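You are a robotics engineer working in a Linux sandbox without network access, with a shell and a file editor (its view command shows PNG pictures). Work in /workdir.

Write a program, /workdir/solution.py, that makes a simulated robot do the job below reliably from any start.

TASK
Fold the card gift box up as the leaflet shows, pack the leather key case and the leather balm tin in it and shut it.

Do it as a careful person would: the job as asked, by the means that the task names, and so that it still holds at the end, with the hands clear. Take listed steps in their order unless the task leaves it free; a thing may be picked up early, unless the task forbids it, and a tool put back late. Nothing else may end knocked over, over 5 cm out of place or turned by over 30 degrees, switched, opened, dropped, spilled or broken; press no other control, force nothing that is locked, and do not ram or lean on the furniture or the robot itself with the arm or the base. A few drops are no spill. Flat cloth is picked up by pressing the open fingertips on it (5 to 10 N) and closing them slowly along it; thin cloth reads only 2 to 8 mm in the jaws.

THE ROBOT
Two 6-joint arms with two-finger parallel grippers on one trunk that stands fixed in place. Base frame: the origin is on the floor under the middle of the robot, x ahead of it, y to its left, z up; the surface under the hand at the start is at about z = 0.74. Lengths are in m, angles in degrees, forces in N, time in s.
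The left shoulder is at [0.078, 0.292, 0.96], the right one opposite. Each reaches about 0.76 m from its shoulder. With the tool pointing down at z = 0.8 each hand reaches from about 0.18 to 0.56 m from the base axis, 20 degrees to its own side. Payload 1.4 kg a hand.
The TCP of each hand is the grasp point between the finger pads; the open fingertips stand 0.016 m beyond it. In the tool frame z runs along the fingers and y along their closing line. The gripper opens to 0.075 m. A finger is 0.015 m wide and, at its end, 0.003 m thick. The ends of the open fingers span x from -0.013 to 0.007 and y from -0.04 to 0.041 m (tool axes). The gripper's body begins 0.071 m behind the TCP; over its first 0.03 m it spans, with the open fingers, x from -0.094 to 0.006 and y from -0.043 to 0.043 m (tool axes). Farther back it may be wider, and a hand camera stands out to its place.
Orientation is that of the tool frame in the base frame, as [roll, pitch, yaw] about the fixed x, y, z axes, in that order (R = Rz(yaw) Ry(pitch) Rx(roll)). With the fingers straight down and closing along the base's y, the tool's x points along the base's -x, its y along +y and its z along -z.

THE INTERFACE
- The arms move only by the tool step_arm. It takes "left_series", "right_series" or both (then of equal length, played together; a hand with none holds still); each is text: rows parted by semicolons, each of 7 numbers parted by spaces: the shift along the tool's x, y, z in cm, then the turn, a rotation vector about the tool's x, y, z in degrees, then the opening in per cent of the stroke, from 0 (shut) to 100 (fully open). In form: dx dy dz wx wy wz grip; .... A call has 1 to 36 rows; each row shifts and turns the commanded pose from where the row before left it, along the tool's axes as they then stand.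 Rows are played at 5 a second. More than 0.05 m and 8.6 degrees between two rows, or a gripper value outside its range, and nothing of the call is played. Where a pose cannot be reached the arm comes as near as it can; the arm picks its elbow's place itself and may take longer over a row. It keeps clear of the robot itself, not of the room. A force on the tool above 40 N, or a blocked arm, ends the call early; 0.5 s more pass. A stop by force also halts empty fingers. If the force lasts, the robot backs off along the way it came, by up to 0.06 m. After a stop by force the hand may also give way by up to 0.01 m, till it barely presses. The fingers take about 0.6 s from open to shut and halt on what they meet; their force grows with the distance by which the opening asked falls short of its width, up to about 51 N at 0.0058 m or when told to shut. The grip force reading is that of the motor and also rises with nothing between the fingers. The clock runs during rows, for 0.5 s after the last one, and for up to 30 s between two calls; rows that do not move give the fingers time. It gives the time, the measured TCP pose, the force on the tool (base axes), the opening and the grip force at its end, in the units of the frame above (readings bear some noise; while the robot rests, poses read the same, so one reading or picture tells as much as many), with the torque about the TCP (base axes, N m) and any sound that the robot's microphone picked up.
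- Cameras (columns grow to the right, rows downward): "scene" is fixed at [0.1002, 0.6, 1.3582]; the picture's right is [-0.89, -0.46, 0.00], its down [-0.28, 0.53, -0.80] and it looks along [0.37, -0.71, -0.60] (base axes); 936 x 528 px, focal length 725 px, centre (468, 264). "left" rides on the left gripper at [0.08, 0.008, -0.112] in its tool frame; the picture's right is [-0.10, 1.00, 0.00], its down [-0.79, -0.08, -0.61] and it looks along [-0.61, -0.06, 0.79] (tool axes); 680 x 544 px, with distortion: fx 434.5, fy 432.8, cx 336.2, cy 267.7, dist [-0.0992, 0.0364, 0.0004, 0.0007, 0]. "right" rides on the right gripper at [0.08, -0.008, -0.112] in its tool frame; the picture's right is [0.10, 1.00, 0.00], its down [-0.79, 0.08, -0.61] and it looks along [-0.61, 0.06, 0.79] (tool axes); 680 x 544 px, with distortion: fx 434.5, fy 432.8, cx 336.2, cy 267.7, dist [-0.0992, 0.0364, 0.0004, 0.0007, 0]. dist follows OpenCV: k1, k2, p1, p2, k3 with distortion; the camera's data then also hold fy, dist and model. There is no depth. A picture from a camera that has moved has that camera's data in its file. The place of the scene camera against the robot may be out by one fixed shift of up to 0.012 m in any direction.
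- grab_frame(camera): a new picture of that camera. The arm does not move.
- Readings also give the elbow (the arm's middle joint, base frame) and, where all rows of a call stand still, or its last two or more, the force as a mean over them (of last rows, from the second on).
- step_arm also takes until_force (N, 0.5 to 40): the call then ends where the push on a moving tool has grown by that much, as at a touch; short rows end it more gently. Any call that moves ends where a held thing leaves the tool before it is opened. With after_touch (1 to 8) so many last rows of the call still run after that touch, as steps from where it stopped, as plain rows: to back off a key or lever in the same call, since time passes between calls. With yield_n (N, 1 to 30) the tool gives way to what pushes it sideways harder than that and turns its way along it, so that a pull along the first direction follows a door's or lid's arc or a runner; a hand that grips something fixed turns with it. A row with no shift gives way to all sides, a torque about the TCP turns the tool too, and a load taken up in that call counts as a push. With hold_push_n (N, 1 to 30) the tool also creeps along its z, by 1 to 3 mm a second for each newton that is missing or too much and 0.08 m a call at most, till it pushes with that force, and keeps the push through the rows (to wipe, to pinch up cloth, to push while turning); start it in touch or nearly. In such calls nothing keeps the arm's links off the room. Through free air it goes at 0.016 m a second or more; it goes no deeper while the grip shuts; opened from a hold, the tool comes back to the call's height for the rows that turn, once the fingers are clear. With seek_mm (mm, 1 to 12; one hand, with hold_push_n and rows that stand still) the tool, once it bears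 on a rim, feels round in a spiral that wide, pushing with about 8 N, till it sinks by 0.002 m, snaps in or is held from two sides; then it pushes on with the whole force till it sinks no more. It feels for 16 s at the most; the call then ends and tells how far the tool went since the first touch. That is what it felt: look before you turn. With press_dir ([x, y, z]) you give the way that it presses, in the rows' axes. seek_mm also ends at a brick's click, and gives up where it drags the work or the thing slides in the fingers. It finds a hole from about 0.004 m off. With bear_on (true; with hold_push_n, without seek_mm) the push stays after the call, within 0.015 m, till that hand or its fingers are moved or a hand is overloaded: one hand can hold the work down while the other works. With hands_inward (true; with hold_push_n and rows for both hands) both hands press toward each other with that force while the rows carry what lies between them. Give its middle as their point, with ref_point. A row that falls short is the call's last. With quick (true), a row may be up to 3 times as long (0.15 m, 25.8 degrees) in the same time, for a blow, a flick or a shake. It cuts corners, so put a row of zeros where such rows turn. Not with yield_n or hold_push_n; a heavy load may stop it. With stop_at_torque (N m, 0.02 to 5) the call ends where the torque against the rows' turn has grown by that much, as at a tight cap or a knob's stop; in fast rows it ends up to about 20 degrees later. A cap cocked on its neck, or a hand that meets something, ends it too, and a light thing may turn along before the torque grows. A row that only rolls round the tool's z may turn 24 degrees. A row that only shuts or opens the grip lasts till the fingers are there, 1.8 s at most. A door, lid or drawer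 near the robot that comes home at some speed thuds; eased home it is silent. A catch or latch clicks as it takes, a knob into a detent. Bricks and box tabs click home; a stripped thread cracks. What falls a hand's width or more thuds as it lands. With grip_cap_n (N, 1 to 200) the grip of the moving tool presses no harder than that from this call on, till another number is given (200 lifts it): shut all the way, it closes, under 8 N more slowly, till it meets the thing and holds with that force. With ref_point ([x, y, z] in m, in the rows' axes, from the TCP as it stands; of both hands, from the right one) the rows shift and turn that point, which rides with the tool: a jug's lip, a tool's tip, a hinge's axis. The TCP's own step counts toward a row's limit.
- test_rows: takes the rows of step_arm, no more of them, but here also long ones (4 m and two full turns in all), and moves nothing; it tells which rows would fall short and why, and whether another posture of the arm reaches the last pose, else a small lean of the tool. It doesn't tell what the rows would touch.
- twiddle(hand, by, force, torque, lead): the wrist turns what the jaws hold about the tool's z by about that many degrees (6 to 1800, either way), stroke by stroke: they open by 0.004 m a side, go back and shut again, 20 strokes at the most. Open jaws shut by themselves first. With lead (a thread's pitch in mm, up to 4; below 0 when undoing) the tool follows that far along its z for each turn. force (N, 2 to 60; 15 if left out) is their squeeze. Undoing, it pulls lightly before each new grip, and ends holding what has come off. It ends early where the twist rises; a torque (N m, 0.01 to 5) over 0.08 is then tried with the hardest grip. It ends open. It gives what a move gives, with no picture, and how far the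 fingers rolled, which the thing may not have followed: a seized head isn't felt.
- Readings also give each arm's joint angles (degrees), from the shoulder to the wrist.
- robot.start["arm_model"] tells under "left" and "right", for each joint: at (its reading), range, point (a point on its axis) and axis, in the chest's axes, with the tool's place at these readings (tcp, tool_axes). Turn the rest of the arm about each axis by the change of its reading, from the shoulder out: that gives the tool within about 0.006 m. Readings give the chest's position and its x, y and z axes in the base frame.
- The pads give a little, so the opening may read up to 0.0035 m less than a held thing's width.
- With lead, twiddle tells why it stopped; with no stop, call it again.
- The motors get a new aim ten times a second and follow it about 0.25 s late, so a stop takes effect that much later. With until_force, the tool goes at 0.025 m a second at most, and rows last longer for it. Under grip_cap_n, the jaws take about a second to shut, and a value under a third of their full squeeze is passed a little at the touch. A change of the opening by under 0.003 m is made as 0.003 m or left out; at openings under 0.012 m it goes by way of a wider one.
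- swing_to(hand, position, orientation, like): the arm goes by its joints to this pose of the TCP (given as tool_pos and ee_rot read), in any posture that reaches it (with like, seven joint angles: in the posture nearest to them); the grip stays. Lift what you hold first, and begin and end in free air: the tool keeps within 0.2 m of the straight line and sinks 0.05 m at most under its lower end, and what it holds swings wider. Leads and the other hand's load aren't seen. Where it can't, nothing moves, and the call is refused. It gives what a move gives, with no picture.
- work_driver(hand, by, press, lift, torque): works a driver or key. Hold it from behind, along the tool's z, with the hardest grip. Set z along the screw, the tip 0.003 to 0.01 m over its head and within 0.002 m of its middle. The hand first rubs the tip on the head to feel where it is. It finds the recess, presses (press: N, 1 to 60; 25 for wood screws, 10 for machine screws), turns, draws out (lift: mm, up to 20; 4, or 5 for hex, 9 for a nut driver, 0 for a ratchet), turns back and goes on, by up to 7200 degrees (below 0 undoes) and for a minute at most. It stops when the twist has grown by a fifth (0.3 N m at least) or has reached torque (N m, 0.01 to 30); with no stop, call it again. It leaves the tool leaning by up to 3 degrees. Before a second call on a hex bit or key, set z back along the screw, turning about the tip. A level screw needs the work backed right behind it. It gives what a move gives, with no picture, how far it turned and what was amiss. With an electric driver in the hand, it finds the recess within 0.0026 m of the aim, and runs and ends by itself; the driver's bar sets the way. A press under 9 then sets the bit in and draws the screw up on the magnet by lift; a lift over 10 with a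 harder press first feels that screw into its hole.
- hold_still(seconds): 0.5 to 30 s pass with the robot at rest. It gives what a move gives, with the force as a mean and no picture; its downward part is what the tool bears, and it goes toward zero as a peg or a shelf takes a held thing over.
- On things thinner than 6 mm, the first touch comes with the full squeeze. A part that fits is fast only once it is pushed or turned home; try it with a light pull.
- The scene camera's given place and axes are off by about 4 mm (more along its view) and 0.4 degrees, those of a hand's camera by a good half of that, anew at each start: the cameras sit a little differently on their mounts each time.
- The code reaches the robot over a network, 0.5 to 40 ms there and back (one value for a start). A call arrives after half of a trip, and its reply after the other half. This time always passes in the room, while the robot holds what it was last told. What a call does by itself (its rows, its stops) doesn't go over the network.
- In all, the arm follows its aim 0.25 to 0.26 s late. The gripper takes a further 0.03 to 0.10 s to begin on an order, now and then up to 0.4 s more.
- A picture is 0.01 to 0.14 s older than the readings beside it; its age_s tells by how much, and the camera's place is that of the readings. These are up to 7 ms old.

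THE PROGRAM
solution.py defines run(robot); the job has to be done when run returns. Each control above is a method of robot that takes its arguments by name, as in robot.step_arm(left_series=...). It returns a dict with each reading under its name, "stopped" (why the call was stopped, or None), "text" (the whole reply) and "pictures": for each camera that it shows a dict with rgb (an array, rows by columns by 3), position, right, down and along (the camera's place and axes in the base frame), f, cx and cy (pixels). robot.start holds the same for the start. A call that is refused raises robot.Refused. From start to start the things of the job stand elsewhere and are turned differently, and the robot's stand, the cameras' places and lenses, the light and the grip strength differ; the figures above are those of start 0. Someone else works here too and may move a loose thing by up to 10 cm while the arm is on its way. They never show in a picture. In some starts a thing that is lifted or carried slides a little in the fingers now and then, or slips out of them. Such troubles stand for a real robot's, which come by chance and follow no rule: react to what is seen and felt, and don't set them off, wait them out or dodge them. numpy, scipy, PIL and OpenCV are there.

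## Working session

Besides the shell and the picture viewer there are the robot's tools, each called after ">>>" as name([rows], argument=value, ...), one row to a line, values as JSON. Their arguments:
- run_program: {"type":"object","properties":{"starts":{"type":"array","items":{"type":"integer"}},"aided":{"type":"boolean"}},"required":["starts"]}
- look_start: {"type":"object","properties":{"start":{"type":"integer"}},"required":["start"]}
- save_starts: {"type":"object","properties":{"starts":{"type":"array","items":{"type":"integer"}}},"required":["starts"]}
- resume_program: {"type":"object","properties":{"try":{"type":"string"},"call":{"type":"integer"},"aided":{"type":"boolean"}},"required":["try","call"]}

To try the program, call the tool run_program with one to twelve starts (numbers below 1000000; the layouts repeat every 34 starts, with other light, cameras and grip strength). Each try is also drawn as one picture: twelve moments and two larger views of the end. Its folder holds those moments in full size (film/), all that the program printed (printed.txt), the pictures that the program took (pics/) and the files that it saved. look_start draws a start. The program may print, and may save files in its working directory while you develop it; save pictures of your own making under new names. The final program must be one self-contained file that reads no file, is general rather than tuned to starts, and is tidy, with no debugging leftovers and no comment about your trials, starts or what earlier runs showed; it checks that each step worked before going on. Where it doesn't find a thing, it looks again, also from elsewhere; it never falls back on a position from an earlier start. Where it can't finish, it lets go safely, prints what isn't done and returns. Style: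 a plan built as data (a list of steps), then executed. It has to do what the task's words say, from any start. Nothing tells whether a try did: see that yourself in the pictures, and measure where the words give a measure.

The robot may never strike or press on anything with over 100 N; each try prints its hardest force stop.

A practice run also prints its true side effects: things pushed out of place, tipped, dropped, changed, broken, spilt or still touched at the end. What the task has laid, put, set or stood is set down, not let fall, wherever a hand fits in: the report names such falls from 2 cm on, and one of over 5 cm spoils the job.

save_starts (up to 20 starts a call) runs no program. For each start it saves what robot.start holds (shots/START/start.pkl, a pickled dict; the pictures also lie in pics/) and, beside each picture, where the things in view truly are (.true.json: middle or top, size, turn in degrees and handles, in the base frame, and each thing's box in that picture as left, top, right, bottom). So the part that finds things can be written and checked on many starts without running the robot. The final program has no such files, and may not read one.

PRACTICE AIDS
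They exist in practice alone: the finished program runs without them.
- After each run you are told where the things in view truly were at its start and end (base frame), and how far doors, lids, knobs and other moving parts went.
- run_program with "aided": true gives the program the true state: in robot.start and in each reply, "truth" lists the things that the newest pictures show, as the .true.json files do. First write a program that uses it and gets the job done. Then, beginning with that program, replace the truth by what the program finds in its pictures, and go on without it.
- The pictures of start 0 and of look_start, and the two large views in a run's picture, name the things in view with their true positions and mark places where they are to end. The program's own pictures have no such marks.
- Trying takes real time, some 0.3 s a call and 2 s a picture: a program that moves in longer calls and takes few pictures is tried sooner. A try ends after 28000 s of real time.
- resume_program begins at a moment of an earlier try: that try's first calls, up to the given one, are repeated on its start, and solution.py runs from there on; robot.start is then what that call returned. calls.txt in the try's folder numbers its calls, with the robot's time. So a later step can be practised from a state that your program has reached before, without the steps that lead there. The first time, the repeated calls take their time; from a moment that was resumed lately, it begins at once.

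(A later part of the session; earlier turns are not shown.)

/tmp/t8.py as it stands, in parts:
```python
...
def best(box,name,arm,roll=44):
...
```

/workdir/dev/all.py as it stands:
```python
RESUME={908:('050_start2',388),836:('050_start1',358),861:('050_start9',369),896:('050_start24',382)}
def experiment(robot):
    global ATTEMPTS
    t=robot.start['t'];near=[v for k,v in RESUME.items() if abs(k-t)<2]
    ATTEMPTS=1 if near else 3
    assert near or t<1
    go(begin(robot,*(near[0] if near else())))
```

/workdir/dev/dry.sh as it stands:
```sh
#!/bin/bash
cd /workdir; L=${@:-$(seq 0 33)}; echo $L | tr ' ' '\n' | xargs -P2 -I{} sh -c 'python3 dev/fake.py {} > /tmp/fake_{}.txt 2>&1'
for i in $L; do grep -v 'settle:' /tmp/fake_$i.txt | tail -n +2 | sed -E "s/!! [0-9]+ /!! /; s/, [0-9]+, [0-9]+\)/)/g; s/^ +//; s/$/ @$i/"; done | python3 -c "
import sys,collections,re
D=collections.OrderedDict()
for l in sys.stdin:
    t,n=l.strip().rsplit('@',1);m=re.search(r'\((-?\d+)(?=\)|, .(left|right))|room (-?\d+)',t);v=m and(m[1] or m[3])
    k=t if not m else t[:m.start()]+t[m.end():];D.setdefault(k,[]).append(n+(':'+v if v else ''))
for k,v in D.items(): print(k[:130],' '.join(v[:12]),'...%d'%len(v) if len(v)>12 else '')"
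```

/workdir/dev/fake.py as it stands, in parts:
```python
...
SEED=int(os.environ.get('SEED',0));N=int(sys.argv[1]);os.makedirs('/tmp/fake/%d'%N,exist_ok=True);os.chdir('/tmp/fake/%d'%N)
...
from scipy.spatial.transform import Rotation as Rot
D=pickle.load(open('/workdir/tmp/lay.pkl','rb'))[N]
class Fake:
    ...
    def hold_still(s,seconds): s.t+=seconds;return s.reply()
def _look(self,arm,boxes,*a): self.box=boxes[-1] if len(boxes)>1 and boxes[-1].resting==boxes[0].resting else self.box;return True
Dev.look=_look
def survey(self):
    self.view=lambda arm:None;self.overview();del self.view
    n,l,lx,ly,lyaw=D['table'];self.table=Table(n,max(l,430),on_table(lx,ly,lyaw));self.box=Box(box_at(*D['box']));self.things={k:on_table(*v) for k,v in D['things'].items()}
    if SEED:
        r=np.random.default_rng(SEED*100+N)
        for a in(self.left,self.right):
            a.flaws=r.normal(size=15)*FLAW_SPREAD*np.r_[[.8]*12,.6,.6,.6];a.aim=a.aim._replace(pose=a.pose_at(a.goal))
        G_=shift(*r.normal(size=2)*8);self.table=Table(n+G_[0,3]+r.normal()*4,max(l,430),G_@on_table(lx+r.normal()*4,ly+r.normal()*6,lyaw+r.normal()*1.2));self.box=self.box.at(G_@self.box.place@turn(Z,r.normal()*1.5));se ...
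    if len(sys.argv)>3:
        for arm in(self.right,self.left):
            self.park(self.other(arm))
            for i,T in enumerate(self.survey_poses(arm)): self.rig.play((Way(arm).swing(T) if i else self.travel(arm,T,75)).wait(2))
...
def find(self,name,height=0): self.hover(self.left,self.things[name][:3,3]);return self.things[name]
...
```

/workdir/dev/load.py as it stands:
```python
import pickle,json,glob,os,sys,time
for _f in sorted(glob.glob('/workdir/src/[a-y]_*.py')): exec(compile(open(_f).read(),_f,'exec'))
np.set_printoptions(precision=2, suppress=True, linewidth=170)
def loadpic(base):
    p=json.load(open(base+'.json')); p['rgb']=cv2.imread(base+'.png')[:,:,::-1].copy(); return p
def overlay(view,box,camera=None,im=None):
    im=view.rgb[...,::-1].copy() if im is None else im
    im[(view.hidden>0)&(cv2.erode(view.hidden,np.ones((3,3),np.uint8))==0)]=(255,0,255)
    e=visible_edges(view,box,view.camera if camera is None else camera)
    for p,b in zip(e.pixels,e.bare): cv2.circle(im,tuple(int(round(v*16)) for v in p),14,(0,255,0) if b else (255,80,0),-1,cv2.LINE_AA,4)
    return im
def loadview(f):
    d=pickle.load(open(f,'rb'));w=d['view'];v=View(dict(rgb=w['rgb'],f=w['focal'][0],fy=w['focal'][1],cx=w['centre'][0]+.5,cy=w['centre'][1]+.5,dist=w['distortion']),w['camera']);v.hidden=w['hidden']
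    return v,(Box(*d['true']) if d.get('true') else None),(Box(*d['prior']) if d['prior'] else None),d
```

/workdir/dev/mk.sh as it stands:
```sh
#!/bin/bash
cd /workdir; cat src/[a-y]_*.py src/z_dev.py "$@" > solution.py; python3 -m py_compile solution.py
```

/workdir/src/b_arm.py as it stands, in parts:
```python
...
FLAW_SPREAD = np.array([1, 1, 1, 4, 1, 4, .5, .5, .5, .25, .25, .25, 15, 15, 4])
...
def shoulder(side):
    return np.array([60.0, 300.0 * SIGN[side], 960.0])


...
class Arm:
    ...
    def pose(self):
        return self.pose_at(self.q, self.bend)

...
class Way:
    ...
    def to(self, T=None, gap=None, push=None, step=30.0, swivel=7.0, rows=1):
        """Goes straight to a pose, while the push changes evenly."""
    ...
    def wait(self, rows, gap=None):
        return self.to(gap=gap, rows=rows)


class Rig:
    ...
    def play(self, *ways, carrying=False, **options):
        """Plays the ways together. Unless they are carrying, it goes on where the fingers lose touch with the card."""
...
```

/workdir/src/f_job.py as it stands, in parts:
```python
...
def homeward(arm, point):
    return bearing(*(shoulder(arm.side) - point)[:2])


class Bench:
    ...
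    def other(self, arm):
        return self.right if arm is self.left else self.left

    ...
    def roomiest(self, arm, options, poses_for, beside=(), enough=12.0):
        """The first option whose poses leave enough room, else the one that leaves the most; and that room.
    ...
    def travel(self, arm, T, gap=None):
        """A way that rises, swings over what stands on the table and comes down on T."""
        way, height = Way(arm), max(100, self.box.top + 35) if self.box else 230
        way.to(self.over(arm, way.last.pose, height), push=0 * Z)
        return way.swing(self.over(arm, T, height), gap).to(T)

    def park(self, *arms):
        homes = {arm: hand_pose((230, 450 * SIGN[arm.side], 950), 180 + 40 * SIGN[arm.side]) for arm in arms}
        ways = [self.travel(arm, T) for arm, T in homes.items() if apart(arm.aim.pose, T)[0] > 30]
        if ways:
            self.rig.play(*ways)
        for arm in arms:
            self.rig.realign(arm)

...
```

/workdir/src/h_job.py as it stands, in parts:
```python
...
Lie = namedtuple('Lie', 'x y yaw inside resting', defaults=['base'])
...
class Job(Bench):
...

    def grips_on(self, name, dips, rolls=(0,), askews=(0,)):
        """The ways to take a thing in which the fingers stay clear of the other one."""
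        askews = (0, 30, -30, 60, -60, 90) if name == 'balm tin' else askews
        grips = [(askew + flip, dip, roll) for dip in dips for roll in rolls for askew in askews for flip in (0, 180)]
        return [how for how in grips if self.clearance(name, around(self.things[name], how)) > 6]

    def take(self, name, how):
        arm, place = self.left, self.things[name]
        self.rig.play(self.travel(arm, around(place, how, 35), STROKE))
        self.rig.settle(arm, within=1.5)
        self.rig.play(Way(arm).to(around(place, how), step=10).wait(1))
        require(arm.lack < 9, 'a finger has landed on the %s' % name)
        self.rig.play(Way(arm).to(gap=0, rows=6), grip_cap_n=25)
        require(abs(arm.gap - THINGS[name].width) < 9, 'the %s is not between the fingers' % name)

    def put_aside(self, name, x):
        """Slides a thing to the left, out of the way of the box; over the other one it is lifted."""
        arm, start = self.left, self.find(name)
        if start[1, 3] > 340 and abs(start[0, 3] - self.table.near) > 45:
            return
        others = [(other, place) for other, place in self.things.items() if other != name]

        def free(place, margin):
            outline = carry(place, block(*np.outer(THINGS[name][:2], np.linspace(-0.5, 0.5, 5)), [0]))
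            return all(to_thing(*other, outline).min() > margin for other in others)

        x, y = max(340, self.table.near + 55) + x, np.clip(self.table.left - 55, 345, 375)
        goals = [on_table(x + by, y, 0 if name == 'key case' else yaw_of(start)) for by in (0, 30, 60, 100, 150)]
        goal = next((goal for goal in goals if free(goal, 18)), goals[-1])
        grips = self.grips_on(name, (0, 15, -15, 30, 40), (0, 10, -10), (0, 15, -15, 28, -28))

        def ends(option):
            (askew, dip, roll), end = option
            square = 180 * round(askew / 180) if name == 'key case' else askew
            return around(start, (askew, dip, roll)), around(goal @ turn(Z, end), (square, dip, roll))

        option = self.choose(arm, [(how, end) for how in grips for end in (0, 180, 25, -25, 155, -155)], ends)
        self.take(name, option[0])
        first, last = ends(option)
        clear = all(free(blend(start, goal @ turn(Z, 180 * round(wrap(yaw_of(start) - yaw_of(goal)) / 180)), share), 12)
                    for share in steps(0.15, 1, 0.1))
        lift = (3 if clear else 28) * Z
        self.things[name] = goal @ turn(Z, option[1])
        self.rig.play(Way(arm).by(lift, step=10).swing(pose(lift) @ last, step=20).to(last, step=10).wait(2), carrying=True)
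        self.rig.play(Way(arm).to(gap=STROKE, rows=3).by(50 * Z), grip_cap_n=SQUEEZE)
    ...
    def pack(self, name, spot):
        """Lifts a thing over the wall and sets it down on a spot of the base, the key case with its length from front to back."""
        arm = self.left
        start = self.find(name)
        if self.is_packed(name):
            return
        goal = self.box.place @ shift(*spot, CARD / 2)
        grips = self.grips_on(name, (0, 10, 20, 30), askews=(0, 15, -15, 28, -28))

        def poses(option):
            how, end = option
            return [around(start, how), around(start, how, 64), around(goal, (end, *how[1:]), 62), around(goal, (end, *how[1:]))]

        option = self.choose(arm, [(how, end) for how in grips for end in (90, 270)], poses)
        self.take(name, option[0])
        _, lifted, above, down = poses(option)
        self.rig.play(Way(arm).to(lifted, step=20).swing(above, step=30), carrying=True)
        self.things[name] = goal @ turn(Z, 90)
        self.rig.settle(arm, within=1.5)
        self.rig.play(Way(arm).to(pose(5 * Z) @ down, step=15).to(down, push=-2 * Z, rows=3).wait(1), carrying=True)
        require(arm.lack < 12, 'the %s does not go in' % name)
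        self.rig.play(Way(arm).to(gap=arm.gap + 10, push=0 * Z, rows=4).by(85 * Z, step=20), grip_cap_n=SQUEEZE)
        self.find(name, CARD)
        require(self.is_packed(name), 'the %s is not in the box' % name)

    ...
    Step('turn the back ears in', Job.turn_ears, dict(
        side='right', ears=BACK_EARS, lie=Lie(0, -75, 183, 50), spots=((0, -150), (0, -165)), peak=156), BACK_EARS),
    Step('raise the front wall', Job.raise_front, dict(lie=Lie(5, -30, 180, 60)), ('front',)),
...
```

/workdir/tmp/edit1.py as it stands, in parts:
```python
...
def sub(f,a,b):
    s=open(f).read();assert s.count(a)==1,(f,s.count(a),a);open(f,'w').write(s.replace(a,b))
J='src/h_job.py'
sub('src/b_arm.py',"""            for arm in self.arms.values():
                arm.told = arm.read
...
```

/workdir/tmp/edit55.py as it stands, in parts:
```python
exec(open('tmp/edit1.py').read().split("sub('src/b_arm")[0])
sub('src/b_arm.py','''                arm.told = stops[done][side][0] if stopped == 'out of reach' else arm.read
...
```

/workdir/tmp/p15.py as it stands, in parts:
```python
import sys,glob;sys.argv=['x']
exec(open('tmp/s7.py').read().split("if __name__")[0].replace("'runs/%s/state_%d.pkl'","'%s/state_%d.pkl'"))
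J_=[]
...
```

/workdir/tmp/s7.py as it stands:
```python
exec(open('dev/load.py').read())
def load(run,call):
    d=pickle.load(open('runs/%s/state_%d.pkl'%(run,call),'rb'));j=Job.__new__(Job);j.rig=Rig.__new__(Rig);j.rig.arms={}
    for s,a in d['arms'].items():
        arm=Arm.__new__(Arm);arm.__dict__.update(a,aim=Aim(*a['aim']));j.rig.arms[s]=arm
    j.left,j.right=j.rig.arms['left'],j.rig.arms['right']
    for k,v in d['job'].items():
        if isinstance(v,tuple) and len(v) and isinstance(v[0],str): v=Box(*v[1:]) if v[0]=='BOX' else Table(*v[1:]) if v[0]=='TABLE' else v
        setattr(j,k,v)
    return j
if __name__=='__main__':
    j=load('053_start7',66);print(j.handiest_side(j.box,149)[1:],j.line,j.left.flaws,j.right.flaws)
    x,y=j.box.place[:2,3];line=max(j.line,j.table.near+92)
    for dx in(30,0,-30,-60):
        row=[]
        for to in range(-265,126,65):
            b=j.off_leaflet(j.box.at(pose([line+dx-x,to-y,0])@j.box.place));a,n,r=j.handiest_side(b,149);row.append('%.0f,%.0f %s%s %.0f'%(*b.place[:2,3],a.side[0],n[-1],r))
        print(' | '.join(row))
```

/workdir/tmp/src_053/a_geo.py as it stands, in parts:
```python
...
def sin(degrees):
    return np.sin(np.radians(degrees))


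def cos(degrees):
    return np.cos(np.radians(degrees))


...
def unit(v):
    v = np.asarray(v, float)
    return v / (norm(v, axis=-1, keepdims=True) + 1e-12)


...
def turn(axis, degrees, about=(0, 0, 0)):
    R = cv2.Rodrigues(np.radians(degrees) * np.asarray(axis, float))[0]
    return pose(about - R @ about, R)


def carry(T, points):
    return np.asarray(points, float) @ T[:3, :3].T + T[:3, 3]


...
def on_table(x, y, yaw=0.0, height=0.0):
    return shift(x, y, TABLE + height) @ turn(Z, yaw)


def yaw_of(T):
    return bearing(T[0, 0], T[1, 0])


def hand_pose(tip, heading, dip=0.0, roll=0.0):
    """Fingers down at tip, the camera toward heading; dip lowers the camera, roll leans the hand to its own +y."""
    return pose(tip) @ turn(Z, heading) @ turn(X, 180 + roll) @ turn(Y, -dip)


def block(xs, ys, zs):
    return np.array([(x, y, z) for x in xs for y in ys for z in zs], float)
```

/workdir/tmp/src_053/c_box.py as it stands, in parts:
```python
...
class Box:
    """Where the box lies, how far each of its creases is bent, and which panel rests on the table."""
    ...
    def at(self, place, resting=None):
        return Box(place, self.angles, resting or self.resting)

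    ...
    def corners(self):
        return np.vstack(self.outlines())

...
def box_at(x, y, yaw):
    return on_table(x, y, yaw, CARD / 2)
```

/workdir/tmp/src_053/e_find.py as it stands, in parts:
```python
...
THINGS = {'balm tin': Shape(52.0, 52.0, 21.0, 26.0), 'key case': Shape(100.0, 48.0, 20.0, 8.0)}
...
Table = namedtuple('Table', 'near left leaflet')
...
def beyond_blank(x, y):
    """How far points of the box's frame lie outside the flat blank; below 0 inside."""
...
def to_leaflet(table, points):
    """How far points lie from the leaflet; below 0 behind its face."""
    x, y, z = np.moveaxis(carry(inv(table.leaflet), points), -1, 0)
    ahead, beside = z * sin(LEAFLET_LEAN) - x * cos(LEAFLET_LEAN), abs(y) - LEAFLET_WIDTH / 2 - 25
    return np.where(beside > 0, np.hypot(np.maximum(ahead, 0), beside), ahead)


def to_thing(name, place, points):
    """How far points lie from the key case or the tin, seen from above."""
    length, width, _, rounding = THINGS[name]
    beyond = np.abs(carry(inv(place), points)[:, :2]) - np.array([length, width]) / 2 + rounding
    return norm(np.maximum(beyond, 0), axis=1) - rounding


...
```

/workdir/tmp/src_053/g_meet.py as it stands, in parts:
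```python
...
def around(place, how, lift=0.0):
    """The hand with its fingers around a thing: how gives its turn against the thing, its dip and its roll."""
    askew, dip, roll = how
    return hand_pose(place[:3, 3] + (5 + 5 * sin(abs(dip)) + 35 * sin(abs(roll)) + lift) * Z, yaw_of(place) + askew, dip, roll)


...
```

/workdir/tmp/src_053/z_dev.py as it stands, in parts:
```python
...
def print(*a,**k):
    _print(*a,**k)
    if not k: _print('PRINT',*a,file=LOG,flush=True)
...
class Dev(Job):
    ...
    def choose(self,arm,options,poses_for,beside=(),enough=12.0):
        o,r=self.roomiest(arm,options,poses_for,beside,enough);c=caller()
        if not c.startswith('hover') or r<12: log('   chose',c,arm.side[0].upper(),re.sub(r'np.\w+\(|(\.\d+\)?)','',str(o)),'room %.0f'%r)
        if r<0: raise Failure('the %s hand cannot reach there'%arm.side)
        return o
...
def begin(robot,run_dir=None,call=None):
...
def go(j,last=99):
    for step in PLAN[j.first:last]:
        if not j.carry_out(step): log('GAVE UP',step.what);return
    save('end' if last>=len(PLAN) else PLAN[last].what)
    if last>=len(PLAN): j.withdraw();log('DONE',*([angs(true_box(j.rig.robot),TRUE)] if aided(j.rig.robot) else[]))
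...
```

```bash
cd /workdir && cat > tmp/edit56.py <<'EOF'
exec(open('tmp/edit1.py').read().split("sub('src/b_arm")[0])
sub(J,"lie=Lie(0, -75, 183, 50)","lie=Lie(0, -95, 189, 50)")
sub('dev/fake.py',"def _look(self,arm,boxes,*a): self.box=boxes[-1] if len(boxes)>1 and boxes[-1].resting==boxes[0].resting else self.box;return True",
"""RN=np.random.default_rng(SEED*77+N)
def _look(self,arm,boxes,*a):
    self.box=boxes[-1] if len(boxes)>1 and boxes[-1].resting==boxes[0].resting else self.box
    if SEED: self.box=self.box.at(pose([*RN.normal(size=2)*4,0])@turn(Z,RN.normal()*1.5,self.box.middle)@self.box.place)
    return True""")
EOF
python3 tmp/edit56.py && dev/mk.sh dev/all.py && for s in 2 3; do echo seed $s; SEED=$s dev/dry.sh 2>&1 | tail -30; done
```

```text
seed 2
[pack the key case] !! hover:7<find , 'left')  1:0 21:-1 26:-3 28:-1 
[shut the box] !! tuck_flap:25<shut  )  1:-1 20:-1 
[shut the box] !! shut:18<carry_out  )  1:-1 20:-1 
[put the key case aside] chose put_aside:21 L ((208, 40, -10), 0)   5:5 
[put the key case aside] !! take:2<put_aside , 'left')  5:0 
[shut the box] !! shut:10<carry_out , 'right')  13:-1 15:-2 19:0 
[stand the box on its base] !! park:4<hover , 'right')  15:-1 22:-2 
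seed 3
[pack the key case] !! hover:7<find , 'left')  2:0 9:-6 21:-2 24:-4 
[shut the box] !! tuck_flap:25<shut  )  4:-1 26:-1 
[shut the box] !! shut:18<carry_out  )  4:-1 26:-1 28:-1 
[put the key case aside] chose put_aside:21 L (), 180) room -0  6:15 6:15 6:15 
[put the key case aside] PRINT Trying to put the key case aside: the left hand cannot reach there  6 6 6 
[put the key case aside] GAVE UP put the key case aside  6 
[put the key case aside] !! put_aside:29<carry_out , 'left')  10:0 
[shut the box] !! shut:10<carry_out , 'right')  10:-2 26:0 
```

```bash
cd /workdir && python3 dev/brief.py 053_start25 "put the balm" "fold one" | cut -c1-200; grep -h " find " runs/05[0-3]_*/log.txt | wc -l; for d in runs/053*; do echo $d $(grep " find " $d/log.txt | awk '{print $1":"$3$5$6","$7}' | head -8| tr '\n' ' '); done; cat runs/053_start25/calls.txt | sed -n 60,75p | cut -c1-200; ls runs/053_start25
```

```text
== 053_start25
STEP put the balm tin aside call 44 t=72 06:20:16
 46 find balm tin 0.79 [536 166] 0 err [-1 3] -0 z750
 chose put_aside:21 L ((60, 0, 0), 180) room 39
 47 take:2 L[85 -237 38] a[1 1 1] F[2 0 2] g74.8/0 | 493 -81 150 
 48 take:4 L[85 -236 2] a[1 0 2] F[-1 -1 1] g74.8/0 | 493 -81 150 
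 49 take:6 L[87 -235 0] a[-1 0 4] F[2 0 0] g50.8/23 | 493 -81 150 
 50 put_aside:28 L[320 -342 1] a[-1 -2 2] F[0 0 1] g50.8/23 | 493 -81 150 
 51 put_aside:29 L[318 -344 54] a[1 1 0] F[-2 -1 -2] g75.0/0 | 493 -81 150 
 53 find balm tin 0.69 [386 372] 0 err [0 4] -0 z750
STEP put the key case aside call 53 t=100 06:21:07
 55 find key case 0.74 [628 162] 64 err [-1 5] -0 z750
 chose put_aside:21 L ((-15, -15, -10), 155) room 19
 56 take:2 L[4 -277 44] a[0 -1 2] F[-4 -1 2] g75.0/0 | 493 -81 150 
 59 take:4 L[5 -278 8] a[-1 0 2] F[2 0 1] g75.0/0 | 493 -81 150 
 60 take:6 L[7 -278 5] a[-3 -1 6] F[0 0 0] g0.0/33 | 493 -81 150 
PRINT Trying to put the key case aside: the key case is not between the fingers
 61 relieve:3 L[7 -278 5] a[0 1 0] F[0 0 1] g0.0/33 | 493 -81 150 
 62 relieve:3 R[43 454 208] a[1 1 0] F[-1 0 1] g74.8/0 | 493 -81 150 
 63 back_off:5 R[43 454 208] a[1 1 0] F[-1 0 1] g74.8/0 | 493 -81 150 
 64 relieve:3 R[43 453 208] a[0 1 0] F[0 -1 -1] g74.8/0 | 493 -81 150 
 65 relieve:3 L[7 -278 5] a[0 1 0] F[0 0 0] g0.0/33 | 493 -81 150 
 66 back_off:5 L[7 -278 5] a[0 1 0] F[0 0 0] g0.0/33 | 493 -81 150 
 69 look L m0.000 s5705 492 -81 150 | err [1 0] -0.1 m0.000 
 71 find key case 0.32 [668 208] 158 err [-39 -11] -87 z750
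 73 find key case 0.10 [406 382] 36 err [-301 163] -29 z750
 75 find key case 0.50 [702 222] 63 err [-5 3] -2 z750
 77 find key case 0.75 [702 224] 64 err [-5 5] -0 z750
 chose put_aside:21 L ((152, 40, 10), 0) room 17
 78 take:2 L[-27 -370 47] a[-2 1 1] F[1 0 2] g74.8/0 | 493 -81 150 
 82 take:4 L[-27 -369 11] a[-2 1 2] F[1 1 1] g74.8/0 | 493 -81 150 
 83 take:6 L[-29 -369 10] a[0 1 3] F[0 0 0] g49.6/24 | 493 -81 150 
 84 put_aside:28 L[227 -394 10] a[1 -1 3] F[-1 -1 2] g49.3/24 | 493 -81 150 
 85 put_aside:29 L[226 -395 64] a[2 0 -1] F[0 0 -3] g75.0/0 | 493 -81 150 
 87 find key case 0.77 [494 374] 8 err [-2 4] -0 z750
208
runs/053_start11 STEP:thetheleaflet,and 45:balm0.80[412,286] 53:balm0.79[340,376] 55:key0.71[534,300] 63:key0.73[446,374] 321:key0.74[446,372] 331:key0.69[438,16] 333:balm0.79[342,374]
runs/053_start12 STEP:thetheleaflet,and 45:balm0.76[478,272] 55:balm0.79[342,374] 57:key0.77[582,302] 67:key0.69[426,372] 332:key0.75[426,372] 343:key0.73[438,20] 345:balm0.78[342,374]
runs/053_start25 STEP:thetheleaflet,and 46:balm0.79[536,166] 53:balm0.69[386,372] 55:key0.74[628,162] 71:key0.32[668,208] 73:key0.10[406,382] 75:key0.50[702,222] 77:key0.75[702,224]
runs/053_start32 STEP:thetheleaflet,and 45:balm0.80[316,212] 54:balm0.76[340,376] 56:key0.75[472,202] 63:key0.75[444,370] 331:key0.78[444,370] 341:key0.74[432,14] 343:balm0.78[340,376]
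runs/053_start33 STEP:thetheleaflet,and 45:balm0.79[514,130] 53:balm0.78[388,376] 55:key0.72[620,170] 63:key0.75[490,378] 338:key0.74[490,376] 349:key0.73[448,16] 351:balm0.79[388,376]
runs/053_start34 STEP:thetheleaflet,and PRINT:totheblank,,the 79:balm0.66[396,198] 87:balm0.74[340,374] 89:key0.63[494,192] 99:key0.68[444,374] 363:key0.68[444,374] 375:key0.63[436,14]
runs/053_start37 STEP:thetheleaflet,and 45:balm0.76[354,184] 52:balm0.76[338,374] 54:key0.68[482,274] 63:key0.69[444,374] 314:key0.72[444,374] 328:key0.72[438,16] 330:balm0.78[338,374]
runs/053_start4 STEP:thetheleaflet,and 45:balm0.76[514,138] 54:balm0.70[390,374] 56:key0.60[640,130] 66:key0.67[498,374] 314:key0.66[498,374] 322:key0.63[452,8] 324:balm0.69[392,374]
runs/053_start5 STEP:thetheleaflet,and 46:balm0.77[458,40] 54:balm0.77[338,374] 56:key0.77[582,2] 66:key0.77[444,372] 338:key0.85[444,372] 348:key0.74[436,14] 350:balm0.79[340,374]
runs/053_start6 STEP:thetheleaflet,and 45:balm0.80[474,96] 54:balm0.78[378,376] 56:key0.65[634,26] 66:key0.68[486,376] 336:key0.72[486,376] 348:key0.66[438,16] 350:balm0.79[378,376]
runs/053_start7 STEP:thetheleaflet,and 46:balm0.79[356,222] 56:balm0.80[340,374] 58:key0.70[462,230] 66:key0.71[446,374]
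runs/053_start8 STEP:thetheleaflet,and 46:balm0.75[406,184] 54:balm0.71[340,374] 56:key0.73[516,216] 63:key0.64[442,374] 346:key0.66[444,374] 358:key0.75[438,16] 360:balm0.65[340,374]
60 116.1 s step_arm
61 117.0 s step_arm
62 117.9 s step_arm
63 119.0 s step_arm
64 119.9 s step_arm
65 120.8 s step_arm
66 122.0 s step_arm
67 128.1 s step_arm
68 132.9 s step_arm
69 132.9 s grab_frame
70 136.0 s step_arm
71 136.0 s grab_frame
72 138.9 s step_arm
73 138.9 s grab_frame
74 141.7 s step_arm
75 141.7 s grab_frame
calls.txt
film
film.png
log.txt
pics
printed.txt
solution.py
state_0.pkl
state_126.pkl
state_153.pkl
state_179.pkl
state_207.pkl
state_222.pkl
state_246.pkl
state_251.pkl
state_268.pkl
state_296.pkl
state_322.pkl
state_346.pkl
state_353.pkl
state_367.pkl
state_382.pkl
state_398.pkl
state_44.pkl
state_53.pkl
state_87.pkl
views
```

```bash
cd /workdir && cat > tmp/mv.py <<'EOF'
import sys,glob;K=int(sys.argv[1]);sys.argv=['x']
exec(open('tmp/s7.py').read().split("if __name__")[0])
D=pickle.load(open('tmp/lay.pkl','rb'));j=load('053_start7',66);r=np.random.default_rng(K)
class Got(Exception): pass
def choose(arm,options,poses_for,beside=(),enough=12.): raise Got(*j.roomiest(arm,options,poses_for,beside,3))
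j.choose=choose;j.find=lambda name:j.things[name]
n=bad=0
for N in range(K,34,2):
    d=D[N];nr,l,lx,ly,lyaw=d['table'];j.table=Table(nr,max(l,430),on_table(lx,ly,lyaw));j.box=Box(box_at(*d['box']))
    for name in THINGS:
        for k in range(5 if name=='key case' else 2):
            j.left.flaws=r.normal(size=15)*FLAW_SPREAD*.55
            j.things={k:on_table(*v) for k,v in d['things'].items()}
            for _ in range(50):
                a=r.uniform(0,360);P=pose(r.uniform(60,100)*np.array([cos(a),sin(a),0]))@j.things[name]
                o=carry(P,block(*np.outer(THINGS[name][:2],np.linspace(-.5,.5,5)),[0]));other=[m for m in THINGS if m!=name][0]
                if to_leaflet(j.table,o).min()>5 and to_thing(other,j.things[other],o).min()>5 and beyond_blank(*carry(inv(j.box.place),o)[None,:,:2].transpose(2,0,1)).min()>3: break
            else: continue
            j.things[name]=P
            if name=='key case': j.things['balm tin']=on_table(max(340,nr+55),375)
            try: j.put_aside(name,105*(name=='key case'));continue
            except Got as g: room=g.args[1]
            n+=1
            if room<2: bad+=1;print(N,name,P[:2,3].round(),round(yaw_of(P)),'room %.0f'%room,'leaflet %.0f'%to_leaflet(j.table,o).min(),flush=True)
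print(bad,'of',n)
EOF
(python3 tmp/mv.py 0 > /tmp/mv0.txt 2>&1 &  python3 tmp/mv.py 1 > /tmp/mv1.txt 2>&1; wait); cat /tmp/mv0.txt /tmp/mv1.txt
```

```text
4 key case [701. 105.] 115 room 2 leaflet 53
4 key case [734. 124.] 115 room -41 leaflet 63
6 key case [652. -75.] 158 room -45 leaflet 20
10 key case [728. 265.] -112 room -26 leaflet 94
26 key case [727. 140.] -71 room -21 leaflet 23
5 of 111
27 key case [739. 245.] 111 room -17 leaflet 139
31 key case [726.  90.] 161 room -49 leaflet 43
2 of 110
```

```bash
cd /workdir && cat > tmp/edit57.py <<'EOF'
exec(open('tmp/edit1.py').read().split("sub('src/b_arm")[0])
sub(J,'''    def grips_on(self, name, dips, rolls=(0,), askews=(0,)):
        """The ways to take a thing in which the fingers stay clear of the other one."""
        askews = (0, 30, -30, 60, -60, 90) if name == 'balm tin' else askews
''','''    def grips_on(self, name, dips=(0, 15, -15, 30, 40), rolls=(0, 10, -10)):
        """The ways to take a thing in which the fingers stay clear of the other one."""
        askews = (0, 30, -30, 60, -60, 90) if name == 'balm tin' else (0, 15, -15, 28, -28)
''')
sub(J,'''    def take(self, name, how):
''','''    def draw_near(self, name):
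        """Slides a thing toward the left shoulder, under the shut fingertips of the hand that reaches it best."""
        place, (length, width, height, _) = self.things[name], THINGS[name]
        tops = [carry(place, (end * (length - width) / 2, 0, height + 3)) for end in (0, 1, -1)]
        run = 65 * unit((shoulder('left') - place[:3, 3]) * (1, 1, 0))
        touches = {arm: [hand_pose(top, homeward(arm, top) + by, dip)
                         for dip in (20, 35, 45, 51) for top in tops for by in (0, 20, -20)] for arm in (self.left, self.right)}
        arm = max(touches, key=lambda arm: min(self.roomiest(arm, touches[arm], lambda T: [T])[1], 12))
        T = self.choose(arm, touches[arm], lambda T: [T, pose(run) @ T])
        self.park(self.other(arm))
        self.rig.play(self.travel(arm, pose(12 * Z) @ T, 0).to(T, rows=2).to(push=-6 * Z, rows=3).by(run, step=10).wait(1)
                      .to(push=0 * Z, rows=3).by(30 * Z))
        self.things[name] = pose(run) @ place

    def within_reach(self, name):
        """Finds a thing, and draws it nearer till the left hand can take it."""
        place = self.find(name)
        for _ in range(2):
            if self.roomiest(self.left, self.grips_on(name), lambda how: [around(place, how)], enough=6)[1] < 6:
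                self.draw_near(name)
                place = self.find(name)
        return place

    def take(self, name, how):
''')
sub(J,'''        arm, start = self.left, self.find(name)
        if start[1, 3] > 340''','''        arm, start = self.left, self.within_reach(name)
        if start[1, 3] > 340''')
sub(J,'''        grips = self.grips_on(name, (0, 15, -15, 30, 40), (0, 10, -10), (0, 15, -15, 28, -28))
''','')
sub(J,"[(how, end) for how in grips for end in (0, 180, 25, -25, 155, -155)]","[(how, end) for how in self.grips_on(name) for end in (0, 180, 25, -25, 155, -155)]")
sub(J,"grips = self.grips_on(name, (0, 10, 20, 30), askews=(0, 15, -15, 28, -28))","grips = self.grips_on(name, (0, 10, 20, 30), (0,))")
s=open('tmp/mv.py').read().replace("j.choose=choose;","j.choose=choose;").replace("            n+=1\n","            n+=1\n            if isinstance(g0,np.ndarray): print('draw',N,P[:2,3].round(),'room %.0f'%room)\n").replace("room=g.args[1]","g0,room=g.args")
open('tmp/mv.py','w').write(s)
EOF
python3 tmp/edit57.py; dev/mk.sh dev/all.py; (python3 tmp/mv.py 0 > /tmp/mv0.txt 2>&1 &  python3 tmp/mv.py 1 > /tmp/mv1.txt 2>&1; wait); cat /tmp/mv0.txt /tmp/mv1.txt
```

```text
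draw 4 [701. 105.] room 29
draw 4 [734. 124.] room 22
draw 6 [652. -75.] room 23
draw 10 [728. 265.] room 18
draw 26 [727. 140.] room 17
0 of 111
draw 27 [739. 245.] room 8
draw 31 [726.  90.] room 23
0 of 110
```

```bash
cd /workdir && cat > tmp/edit58.py <<'EOF'
exec(open('tmp/edit1.py').read().split("sub('src/b_arm")[0])
sub('dev/fake.py',"    if len(sys.argv)>3:\n","""    if os.environ.get('MOVE'):
        for _ in range(60):
            a=r.uniform(0,360);b=self.box.at(pose(r.uniform(60,100)*np.array([cos(a),sin(a),0]))@self.box.place)
            if to_leaflet(self.table,b.corners()).min()>3 and b.place[0,3]>n+50 and all(beyond_blank(*carry(inv(b.place),v[:3,3])[None,None,:2].transpose(2,0,1)).min()>35 for v in self.things.values()): self.box=b;break
    if len(sys.argv)>3:
""")
EOF
python3 tmp/edit58.py; for s in 4 5; do echo seed $s; MOVE=1 SEED=$s dev/dry.sh 2>&1 | tail -30; done
```

```text
seed 4
[pack the key case] !! hover:7<find , 'left')  1:0 6:-1 10:-4 12:-4 13:0 25:-4 26:-2 31:0 
[shut the box] !! shut:10<carry_out , 'right')  21:0 22:-3 
seed 5
[pack the key case] !! hover:7<find , 'left')  2:-2 13:-1 18:0 23:0 25:-1 32:0 
[shut the box] !! shut:10<carry_out , 'right')  4:-1 25:-2 
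[shut the box] !! tuck_flap:25<shut  )  4:-1 31:-1 
[shut the box] !! shut:18<carry_out  )  4:-1 11:-1 23:-1 31:-1 
[stand the box on its base] !! park:4<hover , 'right')  14:0 23:0 
File "/workdir/dev/fake.py", line 68, in <module>  26 
elif l and not l.startswith('   TEXT') and l!='DONE' and not('chose' in l and int(l.split()[-1])>=6): out.append('   [%s] %s'%(ste 26 
~~~^^^^^^^^^^^^^^^  26 
ValueError: invalid literal for int() with base 10: '-inf'  26 
```

```bash
cd /workdir && grep -B6 -A6 "inf" /tmp/fake/26/log.txt | head -40 | cut -c1-200
```

```text
STEP raise the back wall call 149 t=444 07:13:41
   chose raise_back:11 R (0, 0, 0) room 21
   chose raise_back:17 L (180, 12, 0) room 57
STEP fold the near wing call 162 t=487 07:13:42
   chose grip:1 R (180, 10, 0) room 42
   chose grip:1 R (180, 10, 0) room 42
   chose grip:1 R None room -inf
PRINT Trying to fold the near wing: the right hand cannot reach there
   chose grip:1 R (180, 10, 0) room 42
   chose grip:1 R (180, 10, 0) room 42
STEP fold the far wing call 192 t=568 07:13:42
   chose grip:1 R (0, 10, 0) room 42
   chose grip:1 R (0, 10, 0) room 42
```

```bash
cd /workdir && cat > dev/all2.py <<'EOF'
def _within(self,name):
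    P=self.things.get(name)
    if P is not None and not self.attempt and P[0,3]>(583 if name=='key case' else 484): self.find(name);self.draw_near(name)
    return Job.within_reach(self,name)
Dev.within_reach=_within
def experiment(robot): go(begin(robot))
EOF
dev/mk.sh dev/all2.py && rm -rf tmp/src_054 && cp -r src tmp/src_054 && python3 dev/fake.py 22 | head
```

```text
Traceback (most recent call last):
  File "/workdir/dev/fake.py", line 68, in <module>
    elif l and not l.startswith('   TEXT') and l!='DONE' and not('chose' in l and int(l.split()[-1])>=6): out.append('   [%s] %s'%(step,l.strip()))
                                                                                  ~~~^^^^^^^^^^^^^^^
ValueError: invalid literal for int() with base 10: ']'
```

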